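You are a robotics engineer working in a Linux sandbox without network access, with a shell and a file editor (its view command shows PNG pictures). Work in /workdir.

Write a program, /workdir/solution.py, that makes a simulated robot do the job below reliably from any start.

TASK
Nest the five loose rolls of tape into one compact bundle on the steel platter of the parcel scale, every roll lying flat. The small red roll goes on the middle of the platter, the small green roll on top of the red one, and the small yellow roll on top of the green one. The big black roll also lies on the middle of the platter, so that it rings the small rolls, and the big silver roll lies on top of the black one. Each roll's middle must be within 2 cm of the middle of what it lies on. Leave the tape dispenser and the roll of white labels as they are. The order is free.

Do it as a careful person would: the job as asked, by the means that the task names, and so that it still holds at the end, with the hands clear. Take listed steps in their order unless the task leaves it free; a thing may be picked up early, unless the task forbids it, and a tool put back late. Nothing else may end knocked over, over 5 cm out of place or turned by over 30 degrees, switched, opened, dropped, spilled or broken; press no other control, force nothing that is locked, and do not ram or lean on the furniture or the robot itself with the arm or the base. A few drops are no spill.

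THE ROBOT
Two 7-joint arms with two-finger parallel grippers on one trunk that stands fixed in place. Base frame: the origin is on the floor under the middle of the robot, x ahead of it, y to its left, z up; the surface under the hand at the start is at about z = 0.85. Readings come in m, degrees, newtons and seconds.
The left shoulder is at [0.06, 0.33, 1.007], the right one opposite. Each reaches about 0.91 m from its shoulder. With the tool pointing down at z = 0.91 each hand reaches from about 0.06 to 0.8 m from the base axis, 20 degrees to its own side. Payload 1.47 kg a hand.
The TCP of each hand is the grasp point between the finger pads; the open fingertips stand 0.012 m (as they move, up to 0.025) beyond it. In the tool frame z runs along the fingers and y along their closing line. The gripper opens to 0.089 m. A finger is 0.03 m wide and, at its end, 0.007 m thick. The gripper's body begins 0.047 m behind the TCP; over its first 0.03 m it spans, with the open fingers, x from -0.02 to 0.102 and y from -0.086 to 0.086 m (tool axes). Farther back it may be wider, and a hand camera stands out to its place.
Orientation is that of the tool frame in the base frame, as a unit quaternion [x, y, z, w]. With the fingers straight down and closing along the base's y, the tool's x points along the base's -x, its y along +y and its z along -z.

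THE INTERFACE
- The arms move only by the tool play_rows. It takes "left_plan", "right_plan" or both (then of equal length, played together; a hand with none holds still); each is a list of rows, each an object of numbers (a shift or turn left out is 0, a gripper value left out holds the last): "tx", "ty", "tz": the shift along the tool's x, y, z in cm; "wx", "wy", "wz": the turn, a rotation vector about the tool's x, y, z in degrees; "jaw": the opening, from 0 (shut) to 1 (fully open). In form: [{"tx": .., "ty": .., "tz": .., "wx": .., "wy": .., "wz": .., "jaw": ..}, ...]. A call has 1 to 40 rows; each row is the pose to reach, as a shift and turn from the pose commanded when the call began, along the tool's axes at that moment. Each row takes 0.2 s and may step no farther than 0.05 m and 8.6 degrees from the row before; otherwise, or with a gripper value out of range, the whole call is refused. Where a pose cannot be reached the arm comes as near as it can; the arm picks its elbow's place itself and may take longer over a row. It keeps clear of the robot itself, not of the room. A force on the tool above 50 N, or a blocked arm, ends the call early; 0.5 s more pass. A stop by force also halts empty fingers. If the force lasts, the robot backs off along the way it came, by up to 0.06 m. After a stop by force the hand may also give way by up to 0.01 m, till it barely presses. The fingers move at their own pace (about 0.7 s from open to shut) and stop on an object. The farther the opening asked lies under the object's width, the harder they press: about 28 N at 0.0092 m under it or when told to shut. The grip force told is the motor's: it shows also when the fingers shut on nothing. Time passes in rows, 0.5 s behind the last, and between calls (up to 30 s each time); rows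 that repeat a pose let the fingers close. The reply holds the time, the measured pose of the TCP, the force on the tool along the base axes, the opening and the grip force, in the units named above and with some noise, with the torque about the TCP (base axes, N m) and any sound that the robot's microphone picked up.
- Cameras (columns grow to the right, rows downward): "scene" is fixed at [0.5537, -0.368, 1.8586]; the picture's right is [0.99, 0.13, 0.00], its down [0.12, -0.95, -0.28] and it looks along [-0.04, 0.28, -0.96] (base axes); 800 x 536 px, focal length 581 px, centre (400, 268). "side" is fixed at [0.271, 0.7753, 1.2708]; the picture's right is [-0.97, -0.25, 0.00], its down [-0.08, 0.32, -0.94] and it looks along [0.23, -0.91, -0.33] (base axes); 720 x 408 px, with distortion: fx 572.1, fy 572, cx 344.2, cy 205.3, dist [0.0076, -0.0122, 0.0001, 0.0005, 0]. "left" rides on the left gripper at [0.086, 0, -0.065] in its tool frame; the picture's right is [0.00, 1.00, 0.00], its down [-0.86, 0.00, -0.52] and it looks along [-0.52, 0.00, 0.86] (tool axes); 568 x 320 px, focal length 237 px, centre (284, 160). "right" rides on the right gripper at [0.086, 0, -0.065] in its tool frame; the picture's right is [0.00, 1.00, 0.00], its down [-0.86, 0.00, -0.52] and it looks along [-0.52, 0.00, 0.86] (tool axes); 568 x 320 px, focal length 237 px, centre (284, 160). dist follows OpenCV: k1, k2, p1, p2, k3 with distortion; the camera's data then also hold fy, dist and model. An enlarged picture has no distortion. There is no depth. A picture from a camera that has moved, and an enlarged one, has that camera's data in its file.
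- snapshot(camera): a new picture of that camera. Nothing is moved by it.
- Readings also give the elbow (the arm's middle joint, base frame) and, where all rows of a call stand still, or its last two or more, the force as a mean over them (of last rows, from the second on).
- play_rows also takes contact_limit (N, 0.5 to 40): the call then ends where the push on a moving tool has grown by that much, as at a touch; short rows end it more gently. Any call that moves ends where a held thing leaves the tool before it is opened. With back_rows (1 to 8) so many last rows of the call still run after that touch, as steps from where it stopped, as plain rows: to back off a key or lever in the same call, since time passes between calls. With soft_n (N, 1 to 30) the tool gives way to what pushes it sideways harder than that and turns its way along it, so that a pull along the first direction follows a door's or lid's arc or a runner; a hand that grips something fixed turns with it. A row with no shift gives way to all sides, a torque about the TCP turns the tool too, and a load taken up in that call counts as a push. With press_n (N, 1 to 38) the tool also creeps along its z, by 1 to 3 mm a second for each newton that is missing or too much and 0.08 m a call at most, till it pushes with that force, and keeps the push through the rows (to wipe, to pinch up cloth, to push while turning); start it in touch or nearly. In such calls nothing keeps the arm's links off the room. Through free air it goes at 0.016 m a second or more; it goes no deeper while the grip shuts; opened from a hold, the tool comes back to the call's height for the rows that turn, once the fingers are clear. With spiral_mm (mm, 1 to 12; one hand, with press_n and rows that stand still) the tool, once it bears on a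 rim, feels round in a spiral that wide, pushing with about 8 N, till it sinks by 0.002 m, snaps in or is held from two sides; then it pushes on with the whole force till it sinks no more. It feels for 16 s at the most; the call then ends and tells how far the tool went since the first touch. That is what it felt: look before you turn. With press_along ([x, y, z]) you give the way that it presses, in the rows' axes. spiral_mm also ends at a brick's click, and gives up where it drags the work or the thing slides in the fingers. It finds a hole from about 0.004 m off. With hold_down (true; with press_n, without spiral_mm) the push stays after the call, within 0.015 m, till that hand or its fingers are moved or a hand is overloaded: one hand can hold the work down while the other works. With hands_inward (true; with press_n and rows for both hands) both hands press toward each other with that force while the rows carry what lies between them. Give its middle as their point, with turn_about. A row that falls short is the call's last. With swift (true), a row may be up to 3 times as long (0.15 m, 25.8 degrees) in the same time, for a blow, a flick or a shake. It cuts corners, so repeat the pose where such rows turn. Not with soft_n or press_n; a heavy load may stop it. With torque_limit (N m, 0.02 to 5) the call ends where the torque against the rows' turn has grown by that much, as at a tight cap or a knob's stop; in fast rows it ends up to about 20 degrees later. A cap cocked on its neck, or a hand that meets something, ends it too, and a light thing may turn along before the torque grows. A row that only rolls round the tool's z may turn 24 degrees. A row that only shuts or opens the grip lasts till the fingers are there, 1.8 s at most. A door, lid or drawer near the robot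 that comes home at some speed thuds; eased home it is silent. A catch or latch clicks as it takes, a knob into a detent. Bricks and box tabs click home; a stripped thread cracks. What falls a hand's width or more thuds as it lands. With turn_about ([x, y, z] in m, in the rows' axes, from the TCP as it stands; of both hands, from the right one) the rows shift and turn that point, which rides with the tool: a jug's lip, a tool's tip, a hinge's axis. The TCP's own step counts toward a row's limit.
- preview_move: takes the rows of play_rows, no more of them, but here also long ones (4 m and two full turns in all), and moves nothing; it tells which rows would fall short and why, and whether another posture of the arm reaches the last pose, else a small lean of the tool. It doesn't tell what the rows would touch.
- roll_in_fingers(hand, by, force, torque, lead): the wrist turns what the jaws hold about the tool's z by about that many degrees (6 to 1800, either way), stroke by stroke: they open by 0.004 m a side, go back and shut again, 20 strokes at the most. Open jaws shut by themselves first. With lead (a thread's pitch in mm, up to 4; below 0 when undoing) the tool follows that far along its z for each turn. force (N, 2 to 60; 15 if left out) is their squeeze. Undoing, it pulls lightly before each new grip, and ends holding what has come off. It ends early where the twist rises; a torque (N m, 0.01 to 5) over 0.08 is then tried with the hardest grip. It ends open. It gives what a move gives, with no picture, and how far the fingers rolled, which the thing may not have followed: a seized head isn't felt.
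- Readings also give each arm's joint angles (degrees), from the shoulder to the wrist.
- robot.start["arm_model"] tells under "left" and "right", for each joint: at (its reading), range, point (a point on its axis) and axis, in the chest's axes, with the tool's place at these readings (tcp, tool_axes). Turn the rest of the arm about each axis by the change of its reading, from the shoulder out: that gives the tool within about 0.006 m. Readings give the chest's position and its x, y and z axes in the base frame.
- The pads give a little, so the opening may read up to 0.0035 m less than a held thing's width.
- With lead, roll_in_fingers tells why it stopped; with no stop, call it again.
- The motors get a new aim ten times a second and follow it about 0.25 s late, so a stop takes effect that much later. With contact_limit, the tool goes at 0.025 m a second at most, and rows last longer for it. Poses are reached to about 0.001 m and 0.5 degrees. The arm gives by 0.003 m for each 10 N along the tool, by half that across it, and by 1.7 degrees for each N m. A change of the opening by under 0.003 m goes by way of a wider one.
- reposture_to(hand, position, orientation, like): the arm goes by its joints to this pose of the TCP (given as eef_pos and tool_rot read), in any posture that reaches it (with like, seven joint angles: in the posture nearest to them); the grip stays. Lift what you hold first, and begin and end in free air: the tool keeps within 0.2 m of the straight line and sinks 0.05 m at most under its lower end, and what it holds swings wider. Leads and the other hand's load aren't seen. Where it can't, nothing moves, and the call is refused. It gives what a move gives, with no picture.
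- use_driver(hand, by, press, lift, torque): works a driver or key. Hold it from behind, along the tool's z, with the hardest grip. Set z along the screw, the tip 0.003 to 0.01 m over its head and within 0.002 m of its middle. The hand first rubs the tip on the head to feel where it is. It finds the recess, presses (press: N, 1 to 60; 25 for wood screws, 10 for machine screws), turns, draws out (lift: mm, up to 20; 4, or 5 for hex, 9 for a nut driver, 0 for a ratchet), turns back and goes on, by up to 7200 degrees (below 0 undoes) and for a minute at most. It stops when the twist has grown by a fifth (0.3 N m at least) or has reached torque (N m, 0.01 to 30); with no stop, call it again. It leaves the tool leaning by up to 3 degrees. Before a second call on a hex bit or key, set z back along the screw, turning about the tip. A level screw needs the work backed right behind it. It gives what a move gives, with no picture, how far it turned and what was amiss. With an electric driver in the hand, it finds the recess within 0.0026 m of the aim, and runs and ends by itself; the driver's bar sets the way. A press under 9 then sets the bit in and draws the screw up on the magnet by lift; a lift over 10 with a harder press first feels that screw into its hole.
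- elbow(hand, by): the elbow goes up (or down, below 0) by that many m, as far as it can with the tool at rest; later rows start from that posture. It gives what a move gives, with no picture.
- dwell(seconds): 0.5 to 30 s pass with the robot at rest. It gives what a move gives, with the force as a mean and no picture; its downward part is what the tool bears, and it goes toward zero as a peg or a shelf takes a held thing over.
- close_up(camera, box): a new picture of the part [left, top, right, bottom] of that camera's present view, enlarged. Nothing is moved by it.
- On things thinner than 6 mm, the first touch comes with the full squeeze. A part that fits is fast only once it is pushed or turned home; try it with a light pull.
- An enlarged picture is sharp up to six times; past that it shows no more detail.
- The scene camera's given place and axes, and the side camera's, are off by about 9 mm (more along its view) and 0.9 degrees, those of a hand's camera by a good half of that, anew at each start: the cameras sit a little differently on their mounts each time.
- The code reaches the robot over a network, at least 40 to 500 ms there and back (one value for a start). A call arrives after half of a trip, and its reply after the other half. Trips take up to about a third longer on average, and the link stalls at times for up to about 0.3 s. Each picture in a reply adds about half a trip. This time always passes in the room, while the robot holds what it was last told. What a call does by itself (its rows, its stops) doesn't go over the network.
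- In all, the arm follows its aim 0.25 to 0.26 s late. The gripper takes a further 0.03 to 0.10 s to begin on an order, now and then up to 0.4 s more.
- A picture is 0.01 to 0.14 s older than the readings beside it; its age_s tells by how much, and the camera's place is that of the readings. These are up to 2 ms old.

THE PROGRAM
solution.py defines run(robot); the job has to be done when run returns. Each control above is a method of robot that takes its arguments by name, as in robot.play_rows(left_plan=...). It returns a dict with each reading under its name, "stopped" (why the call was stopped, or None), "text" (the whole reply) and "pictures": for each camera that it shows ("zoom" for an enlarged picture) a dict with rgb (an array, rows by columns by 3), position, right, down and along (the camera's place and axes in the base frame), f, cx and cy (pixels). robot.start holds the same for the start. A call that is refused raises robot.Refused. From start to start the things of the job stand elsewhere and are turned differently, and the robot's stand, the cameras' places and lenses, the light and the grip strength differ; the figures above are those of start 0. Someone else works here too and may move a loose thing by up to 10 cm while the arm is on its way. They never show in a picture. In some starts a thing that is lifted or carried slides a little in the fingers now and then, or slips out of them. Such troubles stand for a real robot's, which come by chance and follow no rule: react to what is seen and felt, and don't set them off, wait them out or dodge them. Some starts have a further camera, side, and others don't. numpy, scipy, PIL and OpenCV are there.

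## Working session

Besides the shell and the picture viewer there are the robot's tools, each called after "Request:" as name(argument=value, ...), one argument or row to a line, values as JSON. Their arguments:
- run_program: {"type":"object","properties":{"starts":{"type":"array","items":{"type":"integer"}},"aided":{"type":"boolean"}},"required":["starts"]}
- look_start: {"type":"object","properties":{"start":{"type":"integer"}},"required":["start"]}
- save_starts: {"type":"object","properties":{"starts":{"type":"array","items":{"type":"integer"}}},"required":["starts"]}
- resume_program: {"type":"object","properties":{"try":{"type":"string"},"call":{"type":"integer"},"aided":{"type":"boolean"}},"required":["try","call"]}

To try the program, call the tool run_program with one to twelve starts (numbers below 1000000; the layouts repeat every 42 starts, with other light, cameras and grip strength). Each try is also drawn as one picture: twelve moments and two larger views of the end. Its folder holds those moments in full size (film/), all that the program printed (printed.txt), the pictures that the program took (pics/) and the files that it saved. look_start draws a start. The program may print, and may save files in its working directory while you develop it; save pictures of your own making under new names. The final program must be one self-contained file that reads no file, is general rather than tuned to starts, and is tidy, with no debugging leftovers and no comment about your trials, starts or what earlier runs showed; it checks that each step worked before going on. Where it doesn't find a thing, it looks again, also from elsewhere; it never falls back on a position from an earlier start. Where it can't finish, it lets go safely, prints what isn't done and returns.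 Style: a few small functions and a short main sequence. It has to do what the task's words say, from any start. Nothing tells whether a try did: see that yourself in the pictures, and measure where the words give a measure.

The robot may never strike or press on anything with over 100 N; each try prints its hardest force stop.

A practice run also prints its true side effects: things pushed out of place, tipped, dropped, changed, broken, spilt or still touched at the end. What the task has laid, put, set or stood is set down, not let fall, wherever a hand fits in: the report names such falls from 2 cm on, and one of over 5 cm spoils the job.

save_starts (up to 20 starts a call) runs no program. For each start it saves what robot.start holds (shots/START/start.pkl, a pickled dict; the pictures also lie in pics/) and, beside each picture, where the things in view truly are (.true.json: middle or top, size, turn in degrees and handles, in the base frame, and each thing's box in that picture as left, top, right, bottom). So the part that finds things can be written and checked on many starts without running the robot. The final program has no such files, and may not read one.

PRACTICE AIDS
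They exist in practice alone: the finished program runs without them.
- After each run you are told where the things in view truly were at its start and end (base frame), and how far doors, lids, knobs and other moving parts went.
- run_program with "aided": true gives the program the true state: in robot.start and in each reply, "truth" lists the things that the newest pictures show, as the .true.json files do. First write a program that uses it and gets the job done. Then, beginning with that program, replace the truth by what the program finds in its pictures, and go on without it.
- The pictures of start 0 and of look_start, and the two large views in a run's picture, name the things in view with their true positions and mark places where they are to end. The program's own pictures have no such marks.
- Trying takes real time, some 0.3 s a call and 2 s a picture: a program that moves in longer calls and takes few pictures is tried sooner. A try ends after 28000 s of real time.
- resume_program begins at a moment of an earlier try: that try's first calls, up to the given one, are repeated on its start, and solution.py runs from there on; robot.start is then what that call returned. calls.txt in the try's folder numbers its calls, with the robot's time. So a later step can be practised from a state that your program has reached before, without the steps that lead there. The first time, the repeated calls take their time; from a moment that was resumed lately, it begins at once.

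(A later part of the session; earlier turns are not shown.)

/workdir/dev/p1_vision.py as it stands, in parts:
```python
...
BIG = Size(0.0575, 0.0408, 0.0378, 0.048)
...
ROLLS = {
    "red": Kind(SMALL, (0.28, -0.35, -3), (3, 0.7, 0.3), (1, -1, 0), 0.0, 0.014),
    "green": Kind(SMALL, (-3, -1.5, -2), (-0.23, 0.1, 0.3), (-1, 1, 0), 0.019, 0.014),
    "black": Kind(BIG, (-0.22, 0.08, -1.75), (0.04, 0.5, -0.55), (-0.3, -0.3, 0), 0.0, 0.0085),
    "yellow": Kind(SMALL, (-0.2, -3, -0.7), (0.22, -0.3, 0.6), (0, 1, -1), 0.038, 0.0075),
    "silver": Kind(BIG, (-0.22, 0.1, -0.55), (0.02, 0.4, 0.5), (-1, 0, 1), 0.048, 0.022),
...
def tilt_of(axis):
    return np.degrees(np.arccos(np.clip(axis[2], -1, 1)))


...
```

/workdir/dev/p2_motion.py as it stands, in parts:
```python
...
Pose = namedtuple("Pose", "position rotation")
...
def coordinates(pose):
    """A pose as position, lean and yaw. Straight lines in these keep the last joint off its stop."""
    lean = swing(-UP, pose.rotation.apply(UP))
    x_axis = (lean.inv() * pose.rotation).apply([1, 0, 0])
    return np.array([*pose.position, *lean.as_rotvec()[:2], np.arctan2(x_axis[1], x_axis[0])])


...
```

```bash
cd /workdir; cat dev/base.py; cat tbl.py; cat dev/mont.py; ls runs/003_start0 | head; cat runs/003_start0/calls.txt | head -20; python3 -c "
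import pickle
L=pickle.load(open('runs/003_start0/log.pkl','rb'))
print(type(L),len(L))
x=L[3]
print(type(x), x.keys() if hasattr(x,'keys') else [type(y) for y in x])
"; cat shots/0/pics/000_scene.true.json | head -60
```

```text
import numpy as np, pickle, time
from scipy.spatial.transform import Rotation as Rot

def tool(yaw, tilt=0.0):
    """tool x (camera side) points to azimuth yaw; tool leans toward it by tilt"""
    return Rot.from_euler('z', yaw, degrees=True) * Rot.from_euler('yx', [tilt, 180], degrees=True)

def tip(w):
    return np.sqrt(0.055**2-(w/2-0.009)**2)-0.0299

class Dev:
    def __init__(s, robot):
        s.r=robot; s.last=robot.start; s.log=[]; s.truth=robot.start.get('truth'); s.cmd={h:s.pose(h) for h in ('left','right')}
    def upd(s, rep, tag=''):
        s.last=rep
        if rep.get('truth'): s.truth=rep['truth']
        s.log.append((tag,rep))
        return rep
    def pose(s,h):
        return np.array(s.last[h+'_eef_pos']), Rot.from_quat(s.last[h+'_tool_rot'])
    def move(s,h,p,R=None,jaw=None,step=0.04,hold=0,tag='',**kw):
        p0,R0=s.cmd[h]
        R=R0 if R is None else R
        d=R0.inv().apply(np.array(p)-p0); w=(R0.inv()*R).as_rotvec(degrees=True)
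        n=int(max(1,np.ceil(np.linalg.norm(d)/step),np.ceil(np.linalg.norm(w)/8)))
        rows=[]
        for k in list(range(1,n+1))+[n]*hold:
            row=dict(zip(['tx','ty','tz','wx','wy','wz'],map(float,np.r_[d*100,w]*k/n)))
            if jaw is not None: row['jaw']=jaw
            rows.append(row)
        rep=s.upd(s.r.play_rows(**{h+'_plan':rows},**kw),tag)
        p1,R1=s.pose(h)
        s.cmd[h]=(p1,R1) if rep['stopped'] else (np.array(p,float),R)
        print(tag,h,'t',rep['t'],'at',p1,'err',np.round((p1-p)*1000,1),round(np.degrees((R1.inv()*R).magnitude()),2),'w',rep[h+'_width'],'ff',rep[h+'_finger_force'],'F',rep[h+'_ft_force'],'T',rep[h+'_wrist_torque'],'J',rep[h+'_joint angles'],(rep['stopped'] or '')[:90])
        return rep
    def jaw(s,h,j,tag='jaw'):
        rep=s.upd(s.r.play_rows(**{h+'_plan':[{'jaw':j}]}),tag)
        print(tag,h,'t',rep['t'],'at',rep[h+'_eef_pos'],'w',rep[h+'_width'],'ff',rep[h+'_finger_force'],'F',rep[h+'_ft_force'],(rep['stopped'] or '')[:90])
        return rep
    def repost(s,h,p,R,like):
        rep=s.upd(s.r.reposture_to(hand=h,position=list(map(float,p)),orientation=list(map(float,R.as_quat())),like=like),'repost')
        s.cmd[h]=(np.array(p,float),R)
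        print('repost',h,rep['t'],rep[h+'_eef_pos'],rep[h+'_joint angles'],rep['stopped'])
        return rep
    def snap(s,c,tag='snap'):
        rep=s.r.snapshot(camera=c); rep['state']=s.last; s.log.append((tag,rep))
        if rep.get('truth'): s.truth=rep['truth']
        return rep
    def save(s):
        pickle.dump(s.log,open('log.pkl','wb'))
    def tr(s,near):
        for t in s.truth:
            if 'tape' in t['name'] and 'disp' not in t['name'] and np.hypot(*(np.array(t['centre'][:2])-near[:2]))<0.12: print('     truth',t['name'],t['centre'],t['tilt'],t['foot_top_z'])
import json,glob,pickle,sys
import numpy as np
def truth(s):
    th=[]
    for f in glob.glob(f'shots/{s}/pics/000_*.true.json'):
        for t in json.load(open(f))['things']:
            t=dict(t); t.pop('box',None)
            if t not in th: th.append(t)
    return th
if __name__=='__main__':
  for s in sorted(int(p.split('/')[1]) for p in glob.glob('shots/*')):
    d=pickle.load(open(f'shots/{s}/start.pkl','rb'))
    print(s,list(d['pictures']),d['left_eef_pos'],d['right_eef_pos'],d['chest position'],d['chest axes'][0], np.round(d['pictures']['scene']['position'],2), d['pictures']['scene']['f'], d['pictures']['left']['f'])
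    for t in sorted(truth(s),key=lambda t:t['name']):
        if 'pan' in t['name'][-3:]: continue
        print('    ',t['name'],t.get('centre',t.get('top')),t.get('size'),t.get('yaw'),t.get('tilt'),t.get('foot_top_z'))
import sys,cv2,glob,os,numpy as np
def mont(files,out,cols=3,w=568):
    ims=[]
    for f in files:
        i=cv2.imread(f) if isinstance(f,str) else f
        h=int(w*320/568)
        s=min(w/i.shape[1],h/i.shape[0]); i=cv2.resize(i,None,fx=s,fy=s,interpolation=cv2.INTER_AREA)
        c=np.zeros((h,w,3),np.uint8); c[:min(h,i.shape[0]),:min(w,i.shape[1])]=i[:h,:w]
        if isinstance(f,str): cv2.putText(c,os.path.basename(f)[:-4],(3,14),0,0.5,(255,0,255),1)
        ims.append(c)
    while len(ims)%cols: ims.append(np.zeros_like(ims[0]))
    cv2.imwrite(out,np.vstack([np.hstack(ims[k:k+cols]) for k in range(0,len(ims),cols)]))
if __name__=='__main__':
    mont(sys.argv[2:],sys.argv[1])
calls.txt
film
film.png
log.pkl
pics
printed.txt
solution.py
1 3.5 s reposture_to
2 7.2 s reposture_to
3 7.3 s snapshot
4 7.5 s snapshot
5 9.5 s play_rows
6 9.6 s snapshot
7 12.9 s play_rows
8 13.0 s snapshot
9 18.6 s play_rows
10 18.7 s snapshot
11 21.8 s play_rows
12 21.9 s snapshot
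13 23.2 s play_rows
14 23.4 s snapshot
15 26.4 s play_rows
16 27.9 s play_rows
17 28.1 s snapshot
18 29.6 s play_rows
19 33.0 s play_rows
20 33.1 s snapshot
<class 'list'> 98
<class 'tuple'> [<class 'str'>, <class 'dict'>]
{"time_s": 0.0, "things": [{"name": "insulating tape", "centre": [0.402, -0.256, 0.859], "size": [0.062, 0.062, 0.019], "yaw": 118.0, "tilt": 0, "foot_top_z": [0.85, 0.869], "box": [312, 343, 350, 380]}, {"name": "parcel scale platter", "top": [0.61, -0.27, 0.908], "size": [0.29, 0.29], "yaw": -90.0}, {"name": "insulating tape", "centre": [0.578, -0.074, 0.859], "size": [0.062, 0.062, 0.019], "yaw": -50.0, "tilt": 0, "foot_top_z": [0.85, 0.869], "box": [427, 257, 462, 292]}, {"name": "duct tape", "centre": [0.877, -0.026, 0.874], "size": [0.115, 0.115, 0.048], "yaw": 142.0, "tilt": 0, "foot_top_z": [0.85, 0.898], "box": [578, 233, 653, 303]}, {"name": "insulating tape", "centre": [0.375, 0.035, 0.859], "size": [0.062, 0.062, 0.019], "yaw": 48.0, "tilt": 0, "foot_top_z": [0.85, 0.869], "box": [326, 188, 360, 223]}, {"name": "duct tape", "centre": [0.726, 0.259, 0.874], "size": [0.115, 0.115, 0.048], "yaw": 130.0, "tilt": 0, "foot_top_z": [0.85, 0.898], "box": [509, 85, 574, 151]}, {"name": "parcel scale pan", "centre": [0.61, -0.27, 0.904], "moves": "slides", "axis": [0.0, 0.0, -1.0], "now": -0.0, "shut_open": [-0.002, 0.012], "box": [346, 284, 549, 494]}, {"name": "tape dispenser", "centre": [0.41, 0.4, 0.886], "size": [0.15, 0.058, 0.072], "yaw": -80.0, "tilt": 0, "foot_top_z": [0.85, 0.922], "box": [373, 0, 405, 78]}, {"name": "parcel scale power switch", "centre": [0.767, -0.2, 1.025], "handles": [[0.76, -0.2, 1.025]], "moves": "turns", "axis": [1.0, 0.0, 0.0], "pivot": [0.778, -0.2, 1.025], "now": 90.0, "shut_open": [0.0, 90.0], "box": [558, 332, 580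, 353]}]}
```

View /workdir/start0/pics/000_scene.png

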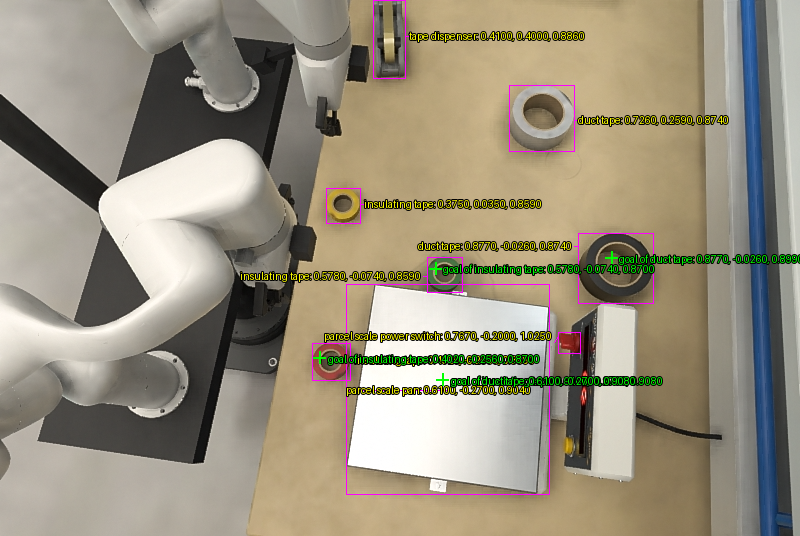

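```bash
cd /workdir; cat > dev/rec.py <<'EOF'


# ================================================================ DEV ONLY
import pickle as _pickle, time as _time, traceback as _tb, functools as _ft
_LOG = []
_TXT = []
_ST = {"t": 0.0, "truth": None, "depth": 0}


def _say(*a):
    _TXT.append("%6.1f %s%s" % (_ST["t"], "  " * _ST["depth"], " ".join(str(x) for x in a)))


def _fmt(x):
    if isinstance(x, Roll):
        s = "%s(%s tilt %.1f" % (x.name, np.round(x.top, 4).tolist(), tilt_of(x.axis))
        best = None
        for t in _ST["truth"] or []:
            if t["name"] == ("duct tape" if ROLLS[x.name].size is BIG else "insulating tape"):
                d = x.top - x.axis * ROLLS[x.name].size.height / 2 - np.array(t["centre"])
                if best is None or np.linalg.norm(d) < np.linalg.norm(best[0]):
                    best = (d, t)
        if best is not None:
            s += " err %s ttilt %s" % (np.round(best[0] * 1000, 1).tolist(), best[1]["tilt"])
        return s + ")"
    if isinstance(x, Pose):
        if x.rotation.single:
            c = coordinates(x)
            return "P(%s lean %.0f yaw %.0f)" % (np.round(c[:3], 4).tolist(), np.degrees(np.linalg.norm(c[3:5])), np.degrees(c[5]))
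        return "poses"
    if isinstance(x, Hand):
        return x.side
    if isinstance(x, np.ndarray):
        return str(np.round(x, 4).tolist()) if x.size < 10 else "arr"
    if isinstance(x, (tuple, list)):
        return "(" + ", ".join(_fmt(y) for y in x) + ")"
    if isinstance(x, float):
        return "%.4f" % x
    if isinstance(x, (str, int, bool, type(None), np.bool_)):
        return str(x)
    return ""


def _trace(name, quiet=False):
    f = globals()[name]

    def g(*a, **k):
        c0 = _time.process_time()
        if not quiet:
            _say(">", name, " ".join(_fmt(x) for x in a))
            _ST["depth"] += 1
        try:
            r = f(*a, **k)
        except Exception as e:
            _ST["depth"] -= not quiet
            _say("!", name, type(e).__name__, str(e)[:300])
            raise
        _ST["depth"] -= not quiet
        _say("<", name, " ".join(_fmt(x) for x in a if isinstance(x, str)) if quiet else "", "=", _fmt(r), "cpu %.1f" % (_time.process_time() - c0))
        return r
    globals()[name] = g


class _Rec:
    def __init__(self, robot):
        self._r = robot
        self.Refused = robot.Refused
        self.start = robot.start
        _ST["truth"] = robot.start.get("truth")
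        _LOG.append(("start", {}, robot.start))
        self.n = 0
        self.pics = 0

    def __getattr__(self, name):
        def call(**k):
            try:
                rep = getattr(self._r, name)(**k)
            except self.Refused as e:
                _LOG.append((name, k, str(e)))
                _say("REFUSED", name, e)
                raise
            self.n += 1
            _LOG.append((name, k, rep))
            _ST["t"] = rep.get("t", _ST["t"])
            if rep.get("truth"):
                _ST["truth"] = rep["truth"]
            if name == "snapshot":
                self.pics += 1
                _say("#%d snap" % self.n, k["camera"], "pic", self.pics)
            else:
                sides = [s for s in ("left", "right") if s + "_plan" in k or k.get("hand") == s] or ["right"]
                for s in sides:
                    p = Pose(np.array(rep[s + "_eef_pos"]), Rotation.from_quat(rep[s + "_tool_rot"]))
                    _say("#%d" % self.n, name, s, len(k.get(s + "_plan", [])), "cl" if "contact_limit" in k else "", _fmt(p), "w", rep[s + "_width"],
                         "F", rep[s + "_ft_force"], "J", [round(j) for j in rep[s + "_joint angles"]], "STOP " + rep["stopped"][:200] if rep["stopped"] else "",
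                         {q: rep[q] for q in rep if "sound" in q or "heard" in q} or "")
            return rep
        return call


_run = run
for _n in _LOUD.split():
    if _n in globals():
        _trace(_n)
for _n in _QUIET.split():
    if _n in globals():
        _trace(_n, True)


def run(robot):
    try:
        _run(_Rec(robot))
    except Exception:
        _say(_tb.format_exc())
        print(_tb.format_exc()[-700:])
    finally:
        print("sim", _ST["t"], "cpu", round(_time.process_time(), 1))
        open("log.txt", "w").write("\n".join(_TXT) + "\n")
        if not getattr(robot, "offline", False):
            _pickle.dump(_LOG, open("log.pkl", "wb"))
EOF
cat > dev/names.py <<'EOF'

_LOUD = "prepare measure_platter approach pick_up lower let_go set_aside aim_of add_to_bundle withdraw take_stock survey see_held put_down_here"
_QUIET = "spot_platter fit_platter spot_from_afar map_bench spot_close find_roll plan_grasp plan_holding in_place"
EOF
cat > build.sh <<'EOF'
#!/bin/bash
cd /workdir
cat dev/p1_vision.py dev/p2_motion.py dev/p3_job.py > dev/sol.py
if [ "$1" = final ]; then cp dev/sol.py solution.py; else cat dev/sol.py dev/names.py dev/rec.py > solution.py; fi
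python3 -c "import solution" && wc -l solution.py
EOF
chmod +x build.sh; ./build.sh
```

```text
1018 solution.py
```

Request:
run_program(
  starts=[0,1],
  aided=true,
)

```text
start 0: the program ran to its end; ended at 387 s after 213 calls; force stops 0; side effects: none; picture: runs/005_start0/film.png
truly, at the start (base frame, m): insulating tape middle [0.402, -0.256, 0.859], turned 118.0 degrees; parcel scale platter top [0.61, -0.27, 0.908], turned -90.0 degrees; insulating tape middle [0.578, -0.074, 0.859], turned -50.0 degrees; duct tape middle [0.877, -0.026, 0.874], turned 142.0 degrees; insulating tape middle [0.375, 0.035, 0.859], turned 48.0 degrees; duct tape middle [0.726, 0.259, 0.874], turned 130.0 degrees; parcel scale pan middle [0.61, -0.27, 0.904], slid to -0.0 (shut -0.002, open 0.012); tape dispenser middle [0.41, 0.4, 0.886], turned -80.0 degrees; parcel scale power switch middle [0.767, -0.2, 1.025], turned to 90.0 degrees (shut 0.0, open 90.0)
truly, at the end (base frame, m): insulating tape middle [0.609, -0.271, 0.917], turned 117.0 degrees; parcel scale platter top [0.61, -0.27, 0.908], turned -90.0 degrees; insulating tape middle [0.609, -0.27, 0.936], turned -49.0 degrees; duct tape middle [0.607, -0.271, 0.932], turned 135.0 degrees; insulating tape middle [0.606, -0.273, 0.955], turned 52.0 degrees; duct tape middle [0.607, -0.273, 0.98], turned 129.0 degrees; tape dispenser middle [0.41, 0.4, 0.886], turned -80.0 degrees
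truly, parts that move: parcel scale pan slides from -2 (shut) to 12 (open) mm: -0 at the start, -0 to 0.4 on the way, 0.4 at the end; parcel scale power switch turns from 0 (shut) to 90 (open) degrees: 90 at the start, 90 to 90 on the way, 90 at the end; parcel scale tare button slides from 0 (shut) to 4 (open) mm: -0 at the start, -0 to -0 on the way, -0 at the end; packing bench middle drawer slides from 0 (shut) to 382 (open) mm: 0 at the start, 0 to 0 on the way, 0 at the end
the fingers did not close on the green roll
the yellow roll left the fingers
the yellow roll is not seen in the fingers
the yellow roll left the fingers
All five rolls are nested.
sim 386.6 cpu 121.8

start 1: the program ran to its end; ended at 11 s after 4 calls; force stops 0; side effects: none; picture: runs/005_start1/film.png
truly, at the start (base frame, m): insulating tape middle [0.457, 0.19, 0.859], turned -145.0 degrees; parcel scale platter top [0.71, -0.17, 0.908], turned -90.0 degrees; insulating tape middle [0.78, 0.159, 0.859], turned 72.0 degrees; duct tape middle [0.908, 0.253, 0.874], turned 14.0 degrees; insulating tape middle [0.509, 0.292, 0.859], turned 48.0 degrees; duct tape middle [0.771, 0.553, 0.874], turned 8.0 degrees; tape dispenser middle [0.51, 0.5, 0.886], turned -80.0 degrees; drive hub middle [0.49, 0.65, 0.869], turned 90.0 degrees; parcel scale pan middle [0.71, -0.17, 0.904], slid to -0.0 (shut -0.002, open 0.012)
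truly, at the end (base frame, m): insulating tape middle [0.457, 0.19, 0.859], turned -145.0 degrees; parcel scale platter top [0.71, -0.17, 0.908], turned -90.0 degrees; insulating tape middle [0.78, 0.159, 0.859], turned 72.0 degrees; duct tape middle [0.908, 0.253, 0.874], turned 14.0 degrees; insulating tape middle [0.509, 0.292, 0.859], turned 48.0 degrees; duct tape middle [0.771, 0.553, 0.874], turned 8.0 degrees; parcel scale tare button middle [0.872, -0.245, 1.025], slid to -0.0 (shut 0.0, open 0.004); parcel scale pan middle [0.71, -0.17, 0.904], slid to -0.0 (shut -0.002, open 0.012); parcel scale power switch middle [0.867, -0.1, 1.025], turned to 90.0 degrees (shut 0.0, open 90.0); tape dispenser middle [0.51, 0.5, 0.886], turned -80.0 degrees; drive hub middle [0.49, 0.65, 0.869], turned 90.0 degrees; water strainer middle [0.48, 0.78, 0.882], turned 90.0 degrees
truly, parts that move: parcel scale pan slides from -2 (shut) to 12 (open) mm: -0 at the start, -0 to -0 on the way, -0 at the end; parcel scale tare button slides from 0 (shut) to 4 (open) mm: -0 at the start, -0 to -0 on the way, -0 at the end; parcel scale power switch turns from 0 (shut) to 90 (open) degrees: 90 at the start, 90 to 90 on the way, 90 at the end
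un
    _run(_Rec(robot))
    ~~~~^^^^^^^^^^^^^
  File "solution.py", line 882, in run
    prepare(cell)
    ~~~~~~~^^^^^^
  File "solution.py", line 951, in g
    r = f(*a, **k)
  File "solution.py", line 871, in prepare
    view, cell.scene_shift = measure_platter(cell)
                             ~~~~~~~~~~~~~~~^^^^^^
  File "solution.py", line 951, in g
    r = f(*a, **k)
  File "solution.py", line 546, in measure_platter
    cell.right.move(Pose(cell.middle + [x, y, 0.21], tool(yaw)))
    ~~~~~~~~~~~~~~~^^^^^^^^^^^^^^^^^^^^^^^^^^^^^^^^^^^^^^^^^^^^^
  File "solution.py", line 364, in move
    raise Trouble(f"the {self.side} hand fell short")
<run_path>.Trouble: the right hand fell short

sim 10.8 cpu 3.5
```

```bash
cd /workdir; ls runs
```

```text
002_start0
003_start0
004_start0
005_start0
005_start1
```

View /workdir/runs/005_start0/film.png

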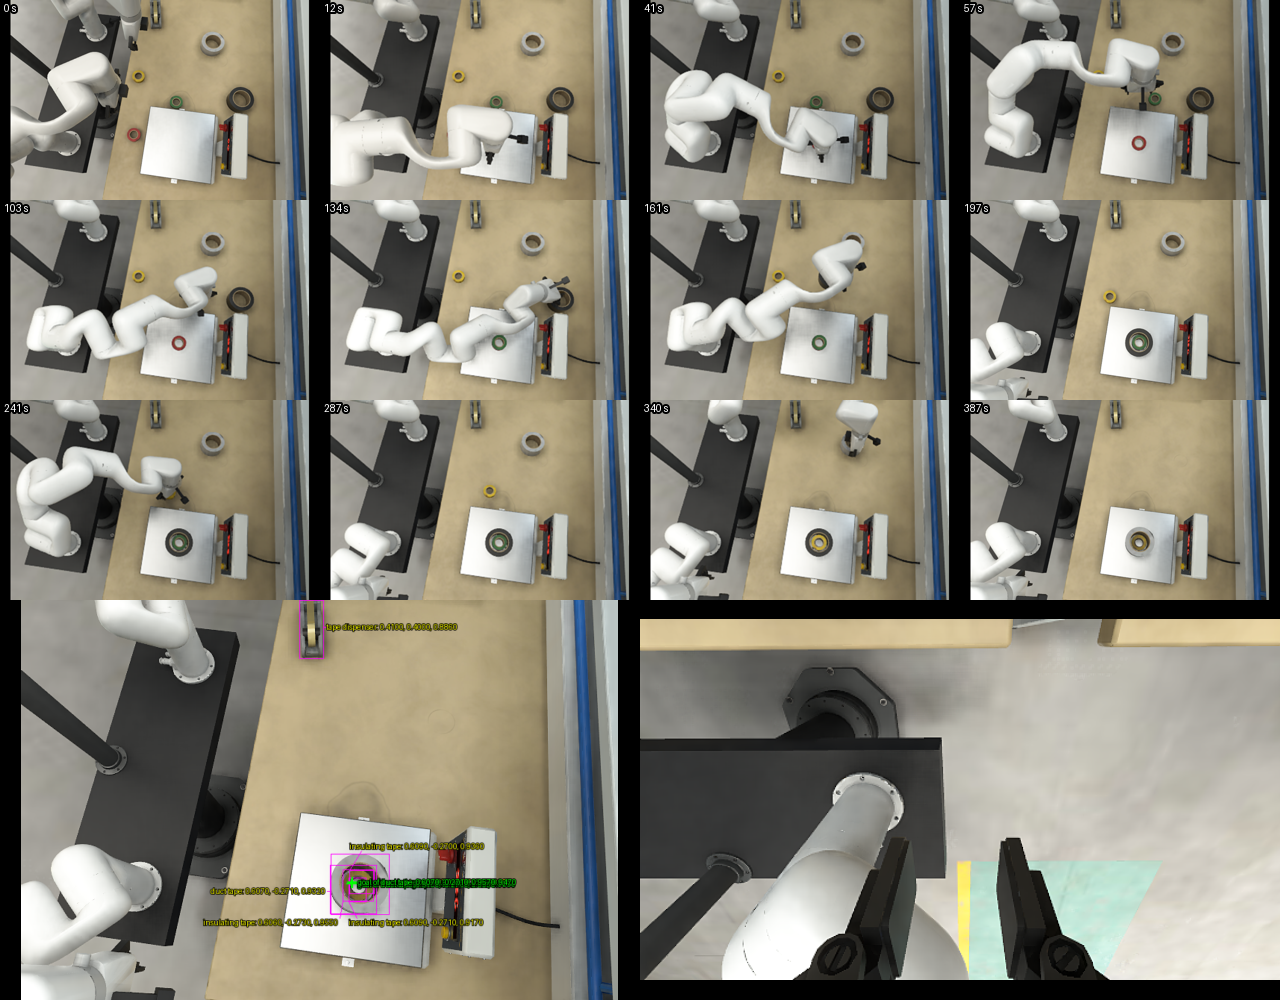

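```bash
cd /workdir; cat runs/005_start1/log.txt | head -20 | cut -c1-250; head -190 runs/005_start0/log.txt | cut -c1-210
```

```text
   0.0 > prepare 
   3.4   #1 reposture_to left 0  P([0.2401, 0.4998, 1.1001] lean 0 yaw 0) w 0.0888 F [-0.4, 0.0, 0.4] J [-41, -44, -1, 132, -1, 93, -42]  
   6.0   #2 reposture_to right 0  P([0.2394, -0.5003, 1.1] lean 0 yaw 0) w 0.0889 F [0.5, 0.3, 0.5] J [-41, -45, -1, 132, -1, 93, -42]  
   6.0   > measure_platter 
   6.0     #3 snap scene pic 1
   6.0     < spot_platter  = ([0.73, -0.17, 0.0], 0.9833) cpu 0.4
  10.8     #4 play_rows right 14  P([0.6689, -0.2272, 1.1159] lean 0 yaw -66) w 0.0889 F [0.0, 0.2, 0.6] J [2, 49, 35, 22, -28, 113, 81]  
  10.8   ! measure_platter Trouble the right hand fell short
  10.8 ! prepare Trouble the right hand fell short
  10.8 Traceback (most recent call last):
  File "solution.py", line 1010, in run
    _run(_Rec(robot))
    ~~~~^^^^^^^^^^^^^
  File "solution.py", line 882, in run
    prepare(cell)
    ~~~~~~~^^^^^^
  File "solution.py", line 951, in g
    r = f(*a, **k)
  File "solution.py", line 871, in prepare
    view, cell.scene_shift = measure_platter(cell)
   0.0 > prepare 
   2.8   #1 reposture_to left 0  P([0.2394, 0.5004, 1.0994] lean 0 yaw 0) w 0.0885 F [-1.0, 0.1, 0.4] J [-41, -44, -1, 132, -1, 92, -42]  
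   5.8   #2 reposture_to right 0  P([0.2394, -0.5003, 1.1004] lean 0 yaw -0) w 0.0886 F [-0.7, 0.6, 0.3] J [-41, -44, -2, 132, -1, 93, -42]  
   5.8   > measure_platter 
   5.8     #3 snap scene pic 1
   5.8     < spot_platter  = ([0.63, -0.28, 0.0], 0.9667) cpu 0.4
   9.4     #4 play_rows right 11  P([0.5993, -0.3186, 1.119] lean 0 yaw -70) w 0.0886 F [0.3, -0.7, 0.4] J [-32, 18, 44, 73, -12, 93, 79]  
   9.4     #5 snap right pic 2
  12.2     #6 play_rows right 10  P([0.5703, -0.2809, 1.1162] lean 0 yaw 0) w 0.0886 F [-0.5, 0.2, 0.6] J [-42, 13, 55, 82, -11, 90, 13]  
  12.2     #7 snap right pic 3
  15.2     #8 play_rows right 10  P([0.5999, -0.2386, 1.1185] lean 0 yaw 70) w 0.0886 F [-0.8, 0.3, 0.7] J [-36, 28, 67, 70, -26, 97, -45]  
  15.2     #9 snap right pic 4
  15.2     < fit_platter  = ([0.6112, -0.2702, -0.0031], [0.0028, -0.0006, 0.0077, 0.0071, 0.0089, -0.0001], 0.7056) cpu 0.9
  15.2   < measure_platter  = (, [-0.0188, 0.0098, 0.0]) cpu 1.8
  15.2   < find_roll red = red([0.4001, -0.2489, 0.8536] tilt 2.9 err [-1.5, 6.8, -14.9] ttilt 0) cpu 0.5
  15.2   < spot_from_afar red = red([0.4022, -0.2506, 0.869] tilt 0.0 err [0.2, 5.4, 0.5] ttilt 0) cpu 0.5
  15.2   < find_roll green = green([0.5785, -0.0675, 0.8506] tilt 3.0 err [0.9, 6.4, -17.9] ttilt 0) cpu 0.3
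  15.2   < spot_from_afar green = green([0.5777, -0.0728, 0.869] tilt 0.0 err [-0.3, 1.2, 0.5] ttilt 0) cpu 0.3
  15.2   < find_roll black = black([0.878, -0.0228, 0.8861] tilt 1.0 err [1.4, 3.1, -11.9] ttilt 0) cpu 0.6
  15.2   < spot_from_afar black = black([0.8738, -0.0269, 0.898] tilt 0.0 err [-3.2, -0.9, 0.0] ttilt 0) cpu 0.6
  15.2   < find_roll yellow = yellow([0.3768, 0.0409, 0.8554] tilt 1.0 err [1.7, 5.8, -13.1] ttilt 0) cpu 0.7
  15.2   < spot_from_afar yellow = yellow([0.379, 0.0355, 0.869] tilt 0.0 err [4.0, 0.5, 0.5] ttilt 0) cpu 0.7
  15.2   < find_roll silver = silver([0.7298, 0.2652, 0.88] tilt 0.5 err [3.7, 6.0, -18.0] ttilt 0) cpu 1.4
  15.2   < spot_from_afar silver = silver([0.7262, 0.2537, 0.898] tilt 0.0 err [0.2, -5.3, 0.0] ttilt 0) cpu 1.4
  15.2   < map_bench  = None cpu 0.7
  15.2 < prepare  = None cpu 6.0
  15.2 < plan_grasp red = (right, P([0.4022, -0.2506, 0.8754] lean 0 yaw 10)) cpu 0.1
  15.2 > approach  red True
  15.2   < plan_grasp red = (right, P([0.4022, -0.2506, 0.8754] lean 0 yaw 10)) cpu 0.1
  23.4   #10 play_rows right 9  P([0.4016, -0.2513, 0.9939] lean 0 yaw 10) w 0.0839 F [0.3, -0.2, 0.2] J [-51, -43, 51, 134, 33, 78, -27]  
  23.4   #11 snap right pic 5
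  23.4   < find_roll red = red([0.4036, -0.2562, 0.8681] tilt 1.1 err [1.4, -0.3, -0.4] ttilt 0) cpu 0.1
  23.4   < spot_close red = red([0.4039, -0.2561, 0.869] tilt 0.0 err [1.9, -0.1, 0.5] ttilt 0) cpu 0.1
  23.4   < plan_grasp red = (right, P([0.4039, -0.2561, 0.8754] lean 0 yaw 10)) cpu 0.0
  24.8   #12 play_rows right 2  P([0.406, -0.2567, 0.9304] lean 0 yaw 10) w 0.0839 F [1.9, 0.3, 0.3] J [-54, -40, 58, 141, 36, 68, -28]  
  24.8   #13 snap right pic 6
  24.8   < find_roll red = red([0.404, -0.2558, 0.8686] tilt 0.6 err [1.9, 0.2, 0.1] ttilt 0) cpu 0.1
  24.8   < spot_close red = red([0.4043, -0.2557, 0.869] tilt 0.0 err [2.3, 0.3, 0.5] ttilt 0) cpu 0.1
  24.8 < approach  = (right, P([0.4043, -0.2557, 0.8754] lean 0 yaw 10)) cpu 0.5
  24.8 > pick_up  right red P([0.4043, -0.2557, 0.8754] lean 0 yaw 10)
  27.8   #14 play_rows right 2 cl P([0.4044, -0.2533, 0.8814] lean 0 yaw 10) w 0.0839 F [0.7, -1.7, -0.6] J [-56, -37, 65, 146, 40, 59, -29]  
  28.7   #15 play_rows right 1 cl P([0.4043, -0.2567, 0.8756] lean 0 yaw 10) w 0.0839 F [-0.3, 0.3, 0.0] J [-56, -36, 66, 146, 40, 58, -29]  
  30.5   #16 play_rows right 1  P([0.4043, -0.2567, 0.8756] lean 0 yaw 10) w 0.0604 F [-0.1, 0.7, 0.0] J [-56, -36, 66, 146, 40, 58, -29]  
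  31.7   #17 play_rows right 3  P([0.404, -0.2603, 0.967] lean 0 yaw 10) w 0.0604 F [-0.1, 0.3, 0.1] J [-53, -42, 53, 137, 34, 74, -29]  
  31.7 < pick_up  = None cpu 0.1
  31.7 > add_to_bundle  right
  31.7   > aim_of  right
  31.7     < plan_holding  = P([0.6113, -0.2712, 0.9336] lean 0 yaw 10) cpu 0.0
  33.6     #18 play_rows right 5  P([0.5734, -0.2746, 0.9619] lean 0 yaw 10) w 0.0604 F [-0.2, 0.4, -0.1] J [-110, -26, 106, 106, 27, 69, -23]  
  33.6     #19 snap right pic 7
  33.6     > see_held right 
  33.6       < find_roll red = red([0.5737, -0.2749, 0.9551] tilt 0.5 err [2.6, 0.1, -0.4] ttilt 0) cpu 0.2
  33.6     < see_held  = None cpu 0.2
  33.6   < aim_of  = ([0.6112, -0.2702, 0.908], 0.9080) cpu 0.4
  35.0   #20 play_rows right 1  P([0.6105, -0.2689, 0.9583] lean 1 yaw 10) w 0.0604 F [0.2, -0.6, 0.0] J [-120, -32, 112, 96, 32, 72, -25]  
  35.0   > lower right [0.6112, -0.2702, 0.908] 0.9080
  35.9     #21 play_rows right 1  P([0.6107, -0.2705, 0.9464] lean 1 yaw 10) w 0.0604 F [1.1, 0.2, -0.6] J [-120, -33, 113, 98, 33, 71, -25]  
  35.9     #22 snap right pic 8
  35.9     > see_held right 
  35.9       < find_roll red = red([0.611, -0.2703, 0.9398] tilt 0.1 err [2.0, -0.3, -0.7] ttilt 0) cpu 0.1
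  35.9     < see_held  = None cpu 0.1
  37.1     #23 play_rows right 1 cl P([0.6094, -0.2703, 0.9373] lean 1 yaw 10) w 0.0604 F [-0.8, -0.3, -0.1] J [-120, -34, 113, 99, 33, 70, -26]  
  38.4     #24 play_rows right 1 cl P([0.6108, -0.2712, 0.9332] lean 1 yaw 10) w 0.0604 F [0.0, -0.1, 0.9] J [-121, -34, 113, 99, 34, 69, -26] STOP stopped in row 1 (right hand): the force on the tool changed b
  39.5     #25 dwell right 0  P([0.6108, -0.2711, 0.9332] lean 1 yaw 10) w 0.0604 F [-0.4, -0.5, 1.0] J [-121, -34, 113, 99, 34, 69, -26]  
  39.5   < lower  = True cpu 0.1
  39.5   > let_go  right
  40.6     #26 play_rows right 1  P([0.6107, -0.2708, 0.933] lean 1 yaw 10) w 0.0745 F [-0.4, 0.7, -0.3] J [-121, -34, 113, 99, 34, 69, -26]  
  41.9     #27 play_rows right 3  P([0.6088, -0.2707, 1.0166] lean 1 yaw 10) w 0.0745 F [-0.9, 0.3, 0.0] J [-120, -30, 109, 90, 30, 80, -23]  
  41.9     #28 snap right pic 9
  41.9     < find_roll red = red([0.6105, -0.2714, 0.926] tilt 0.6 err [1.4, -0.4, -0.5] ttilt 0) cpu 0.5
  41.9     < spot_close red = red([0.611, -0.2713, 0.927] tilt 0.0 err [2.0, -0.3, 0.5] ttilt 0) cpu 0.5
  41.9   < let_go  =  cpu 0.6
  41.9   < in_place  = True cpu 0.0
  41.9 < add_to_bundle  = None cpu 1.1
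  41.9 < plan_grasp green = (right, P([0.5777, -0.0728, 0.8754] lean 0 yaw -80)) cpu 0.0
  41.9 > approach  green True
  41.9   < plan_grasp green = (right, P([0.5777, -0.0728, 0.8754] lean 0 yaw -80)) cpu 0.0
  46.1   #29 play_rows right 13  P([0.5774, -0.0737, 0.9966] lean 0 yaw -80) w 0.0842 F [0.2, 0.4, -0.7] J [-102, -48, 98, 83, 47, 89, 79]  
  46.1   #30 snap right pic 10
  46.1   < find_roll green = green([0.5792, -0.0746, 0.8693] tilt 0.8 err [1.3, -0.6, 0.8] ttilt 0) cpu 0.7
  46.1   < spot_close green = green([0.5792, -0.0745, 0.869] tilt 0.0 err [1.2, -0.5, 0.5] ttilt 0) cpu 0.7
  46.1   < plan_grasp green = (right, P([0.5792, -0.0745, 0.8754] lean 0 yaw -80)) cpu 0.1
  48.3   #31 play_rows right 2  P([0.5796, -0.0737, 0.9317] lean 0 yaw -80) w 0.0842 F [0.4, -0.3, 0.2] J [-101, -52, 101, 90, 51, 81, 76]  
  48.3   #32 snap right pic 11
  48.3   < find_roll green = green([0.579, -0.0744, 0.8689] tilt 0.1 err [1.0, -0.4, 0.4] ttilt 0) cpu 0.6
  48.3   < spot_close green = green([0.579, -0.0745, 0.869] tilt 0.0 err [1.0, -0.5, 0.5] ttilt 0) cpu 0.6
  48.3 < approach  = (right, P([0.579, -0.0745, 0.8754] lean 0 yaw -80)) cpu 1.7
  48.3 > pick_up  right green P([0.579, -0.0745, 0.8754] lean 0 yaw -80)
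  51.8   #33 play_rows right 2 cl P([0.5774, -0.0729, 0.8796] lean 0 yaw -80) w 0.0842 F [-0.1, -0.7, -0.2] J [-100, -55, 104, 94, 55, 76, 75]  
  52.7   #34 play_rows right 1 cl P([0.5796, -0.0748, 0.8753] lean 0 yaw -80) w 0.0842 F [-0.9, -0.2, -0.9] J [-101, -55, 104, 94, 55, 76, 74]  
  54.1   #35 play_rows right 1  P([0.5794, -0.0747, 0.8754] lean 0 yaw -80) w 0.0002 F [0.1, 0.1, 0.7] J [-101, -55, 104, 94, 55, 76, 74]  
  55.6   #36 play_rows right 1  P([0.5794, -0.0747, 0.8754] lean 0 yaw -80) w 0.0844 F [-0.6, 0.0, 0.4] J [-101, -55, 104, 94, 55, 76, 74]  
  55.6 ! pick_up Trouble the fingers did not close on the green roll
  55.6 > take_stock 
  55.6   > withdraw 
  57.2     #37 play_rows right 5  P([0.5786, -0.0769, 1.0538] lean 0 yaw -80) w 0.0844 F [-0.4, 0.3, -1.4] J [-106, -46, 97, 74, 46, 96, 81]  
  60.7     #38 play_rows right 14  P([0.2431, -0.4969, 1.0958] lean 1 yaw 0) w 0.0844 F [0.8, 0.2, -0.6] J [-48, -44, 3, 132, 3, 92, -46]  
  60.7   < withdraw  = None cpu 0.0
  60.7   #39 snap scene pic 12
  64.6   #40 play_rows right 11  P([0.6111, -0.2751, 1.1055] lean 10 yaw -30) w 0.0887 F [-0.9, -0.1, 0.5] J [-42, 16, 60, 84, -22, 81, 49]  
  64.6   #41 snap right pic 13
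  64.6   < find_roll red = red([0.6098, -0.2712, 0.9255] tilt 0.9 err [0.8, -0.4, -1.0] ttilt 0) cpu 0.9
  64.6   < find_roll green = None cpu 0.2
  64.6   < find_roll green = None cpu 5.2
  64.6   < find_roll black = None cpu 0.1
  64.6   < find_roll black = None cpu 3.9
  64.6   < find_roll yellow = None cpu 0.1
  64.6   < find_roll yellow = None cpu 4.4
  64.6   < find_roll silver = None cpu 1.5
  64.6   < find_roll silver = None cpu 21.9
  64.6   < in_place  = True cpu 0.0
  64.6   > survey  ()
  64.6     < find_roll green = green([0.6678, -0.0375, 0.8446] tilt 2.8 err [2.2, 7.6, -23.9] ttilt 0) cpu 0.2
  64.6     < spot_from_afar green = green([0.6646, -0.0452, 0.869] tilt 0.0 err [-1.4, -0.2, 0.5] ttilt 0) cpu 0.2
  64.6     < find_roll black = black([0.878, -0.0228, 0.886] tilt 0.9 err [1.4, 3.1, -12.0] ttilt 0) cpu 0.2
  64.6     < spot_from_afar black = black([0.8738, -0.0269, 0.898] tilt 0.0 err [-3.2, -0.9, 0.0] ttilt 0) cpu 0.2
  64.6     < find_roll yellow = yellow([0.3768, 0.041, 0.855] tilt 0.5 err [1.7, 6.0, -13.5] ttilt 0) cpu 0.2
  64.6     < spot_from_afar yellow = yellow([0.379, 0.0354, 0.869] tilt 0.0 err [4.0, 0.4, 0.5] ttilt 0) cpu 0.2
  64.6     < find_roll silver = silver([0.7299, 0.2653, 0.8798] tilt 0.5 err [3.7, 6.1, -18.2] ttilt 0) cpu 0.3
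  64.6     < spot_from_afar silver = silver([0.7262, 0.2537, 0.898] tilt 0.0 err [0.2, -5.3, 0.0] ttilt 0) cpu 0.3
  64.6   < survey  = None cpu 0.8
  64.6 < take_stock  = None cpu 39.6
  64.6 < plan_grasp green = (right, P([0.6646, -0.0452, 0.8754] lean 0 yaw -80)) cpu 0.0
  64.6 > approach  green True
  64.6   < plan_grasp green = (right, P([0.6646, -0.0452, 0.8754] lean 0 yaw -80)) cpu 0.0
  97.0   #42 play_rows right 7  P([0.6624, -0.0438, 0.9954] lean 0 yaw -80) w 0.0844 F [1.1, 0.4, 0.3] J [9, 51, 41, 44, -31, 93, 116]  
  97.0   #43 snap right pic 14
  97.0   < find_roll green = green([0.6668, -0.0458, 0.8683] tilt 0.5 err [0.9, -0.8, -0.2] ttilt 0) cpu 0.5
  97.0   < spot_close green = green([0.6668, -0.0461, 0.869] tilt 0.0 err [0.8, -1.1, 0.5] ttilt 0) cpu 0.5
  97.0   < plan_grasp green = (right, P([0.6668, -0.0461, 0.8754] lean 0 yaw -80)) cpu 0.0
  98.8   #44 play_rows right 2  P([0.6661, -0.046, 0.9318] lean 0 yaw -80) w 0.0844 F [0.1, 0.3, 0.4] J [3, 51, 44, 58, -33, 82, 119]  
  98.8   #45 snap right pic 15
  98.8   < find_roll green = green([0.6664, -0.0451, 0.868] tilt 0.2 err [0.4, -0.0, -0.5] ttilt 0) cpu 0.5
  98.8   < spot_close green = green([0.6665, -0.0457, 0.869] tilt 0.0 err [0.5, -0.7, 0.5] ttilt 0) cpu 0.5
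  98.8 < approach  = (right, P([0.6665, -0.0457, 0.8754] lean 0 yaw -80)) cpu 1.2
  98.8 > pick_up  right green P([0.6665, -0.0457, 0.8754] lean 0 yaw -80)
 103.0   #46 play_rows right 2 cl P([0.669, -0.0466, 0.8793] lean 0 yaw -80) w 0.0844 F [-1.1, -0.4, 0.3] J [2, 53, 42, 63, -33, 75, 120]  
 103.9   #47 play_rows right 1 cl P([0.667, -0.0451, 0.8747] lean 0 yaw -80) w 0.0844 F [0.6, -0.4, -0.6] J [2, 53, 42, 64, -33, 74, 121]  
 105.4   #48 play_rows right 1  P([0.667, -0.0456, 0.8751] lean 0 yaw -80) w 0.0623 F [0.2, -0.5, -0.1] J [2, 53, 42, 64, -33, 74, 120]  
 107.5   #49 play_rows right 3  P([0.668, -0.0469, 0.968] lean 0 yaw -80) w 0.0623 F [-0.6, -0.1, 0.1] J [7, 51, 40, 49, -30, 88, 117]  
 107.5 < pick_up  = None cpu 0.1
 107.5 > add_to_bundle  right
 107.5   > aim_of  right
 107.5     < plan_holding  = P([0.6102, -0.2711, 0.9521] lean 0 yaw -80) cpu 0.0
 109.3     #50 play_rows right 5  P([0.6007, -0.2307, 0.9784] lean 0 yaw -80) w 0.0623 F [0.3, -0.3, -0.5] J [-34, 23, 53, 96, -19, 72, 103]  
 109.3     #51 snap right pic 16
 109.3     > see_held right 
 109.3       < find_roll green = green([0.602, -0.2317, 0.972] tilt 0.5 err [0.9, -0.7, -0.5] ttilt 0) cpu 0.1
 109.3     < see_held  = None cpu 0.1
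 109.3     < find_roll red = red([0.6098, -0.2722, 0.9262] tilt 0.7 err [0.8, -1.1, -0.3] ttilt 0) cpu 0.1
 109.3     < in_place  = True cpu 0.0
 109.3   < aim_of  = ([0.6098, -0.2722, 0.927], 0.9255) cpu 0.3
 110.8   #52 play_rows right 2  P([0.61, -0.2701, 0.974] lean 0 yaw -80) w 0.0623 F [0.2, 0.5, -1.2] J [-37, 23, 52, 96, -19, 70, 99]  
 110.8   > lower right [0.6098, -0.2722, 0.927] 0.9255
 111.7     #53 play_rows right 1  P([0.6092, -0.2714, 0.964] lean 0 yaw -80) w 0.0623 F [-0.1, 0.0, 0.0] J [-37, 23, 51, 97, -19, 68, 99]  
 111.7     #54 snap right pic 17
 111.7     > see_held right 
 111.7       < find_roll green = green([0.6105, -0.2725, 0.9576] tilt 0.1 err [1.5, -1.5, 0.1] ttilt 0) cpu 0.1
 111.7     < see_held  = None cpu 0.1
 113.0     #55 play_rows right 1 cl P([0.6093, -0.2705, 0.9558] lean 0 yaw -80) w 0.0623 F [-0.2, 0.9, -0.2] J [-37, 23, 51, 98, -19, 67, 99]  
 114.2     #56 play_rows right 1 cl P([0.6091, -0.2708, 0.9518] lean 0 yaw -80) w 0.0623 F [0.0, 0.1, 0.7] J [-36, 23, 50, 98, -19, 67, 99] STOP stopped in row 1 (right hand): the force on the tool changed by a
 115.3     #57 dwell right 0  P([0.6091, -0.2708, 0.9518] lean 0 yaw -80) w 0.0623 F [0.9, 0.2, 0.6] J [-36, 23, 50, 98, -19, 67, 99]  
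 115.3   < lower  = True cpu 0.1
 115.3   > let_go  right
 116.4     #58 play_rows right 1  P([0.6091, -0.2708, 0.9517] lean 0 yaw -80) w 0.0761 F [-0.8, -0.1, -0.1] J [-36, 23, 50, 98, -19, 67, 99]  
 117.7     #59 play_rows right 3  P([0.6097, -0.2699, 1.035] lean 0 yaw -80) w 0.0761 F [0.0, -0.6, -0.6] J [-34, 21, 50, 87, -16, 80, 97]  
 117.7     #60 snap right pic 18
 117.7     < find_roll green = green([0.6101, -0.2704, 0.9452] tilt 1.0 err [1.1, -0.3, -0.3] ttilt 0) cpu 0.3
 117.7     < spot_close green = green([0.6102, -0.2709, 0.946] tilt 0.0 err [1.2, -0.9, 0.5] ttilt 0) cpu 0.3
 117.7   < let_go  =  cpu 0.4
 117.7   < in_place  = True cpu 0.0
 117.7 < add_to_bundle  = None cpu 0.9
 117.7 < plan_grasp black = None cpu 0.1
 117.7 < plan_grasp black = (right, P([0.8591, -0.0693, 0.9055] lean 50 yaw -10)) cpu 0.6
 117.7 > approach  black False
 117.7   < plan_grasp black = (right, P([0.8591, -0.0693, 0.9055] lean 50 yaw -10)) cpu 1.3
 125.4   #61 play_rows right 18  P([0.8597, -0.0688, 1.0273] lean 50 yaw -10) w 0.0499 F [-0.5, 0.1, -0.3] J [9, 61, 40, 41, -76, 54, 59]  
 125.4   #62 snap right pic 19
 125.4   < find_roll black = black([0.8779, -0.0255, 0.8979] tilt 0.3 err [0.8, 0.6, -0.1] ttilt 0) cpu 0.7
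 125.4   < spot_close black = black([0.8779, -0.0255, 0.898] tilt 0.0 err [0.9, 0.5, 0.0] ttilt 0) cpu 0.7
 125.4   < plan_grasp black = (right, P([0.8496, 0.0093, 0.9055] lean 50 yaw 30)) cpu 1.4
 130.8   #63 play_rows right 8  P([0.8506, 0.0089, 0.958] lean 50 yaw 30) w 0.0499 F [0.5, -0.6, -0.2] J [-1, 71, 56, 49, -65, 31, 16]  
 130.8   #64 snap right pic 20
 130.8   < find_roll black = black([0.8783, -0.0257, 0.8988] tilt 0.6 err [1.1, 0.3, 0.8] ttilt 0) cpu 0.2
 130.8   < spot_close black = black([0.8784, -0.0259, 0.898] tilt 0.0 err [1.4, 0.1, 0.0] ttilt 0) cpu 0.2
 130.8 < approach  = (right, P([0.8501, 0.0089, 0.9055] lean 50 yaw 30)) cpu 3.9
 130.8 > pick_up  right black P([0.8501, 0.0089, 0.9055] lean 50 yaw 30)
 133.7   #65 play_rows right 2 cl P([0.8489, 0.0079, 0.9122] lean 50 yaw 30) w 0.0499 F [0.8, 0.8, 0.3] J [-2, 74, 56, 51, -70, 26, 19]  
 134.7   #66 play_rows right 1 cl P([0.8499, 0.009, 0.9051] lean 50 yaw 30) w 0.0499 F [0.9, -0.3, -0.2] J [-2, 75, 55, 50, -70, 27, 20]  
 135.7   #67 play_rows right 1  P([0.8497, 0.0094, 0.9054] lean 50 yaw 30) w 0.0238 F [0.1, 0.6, -0.2] J [-2, 75, 55, 50, -70, 27, 20]  
```

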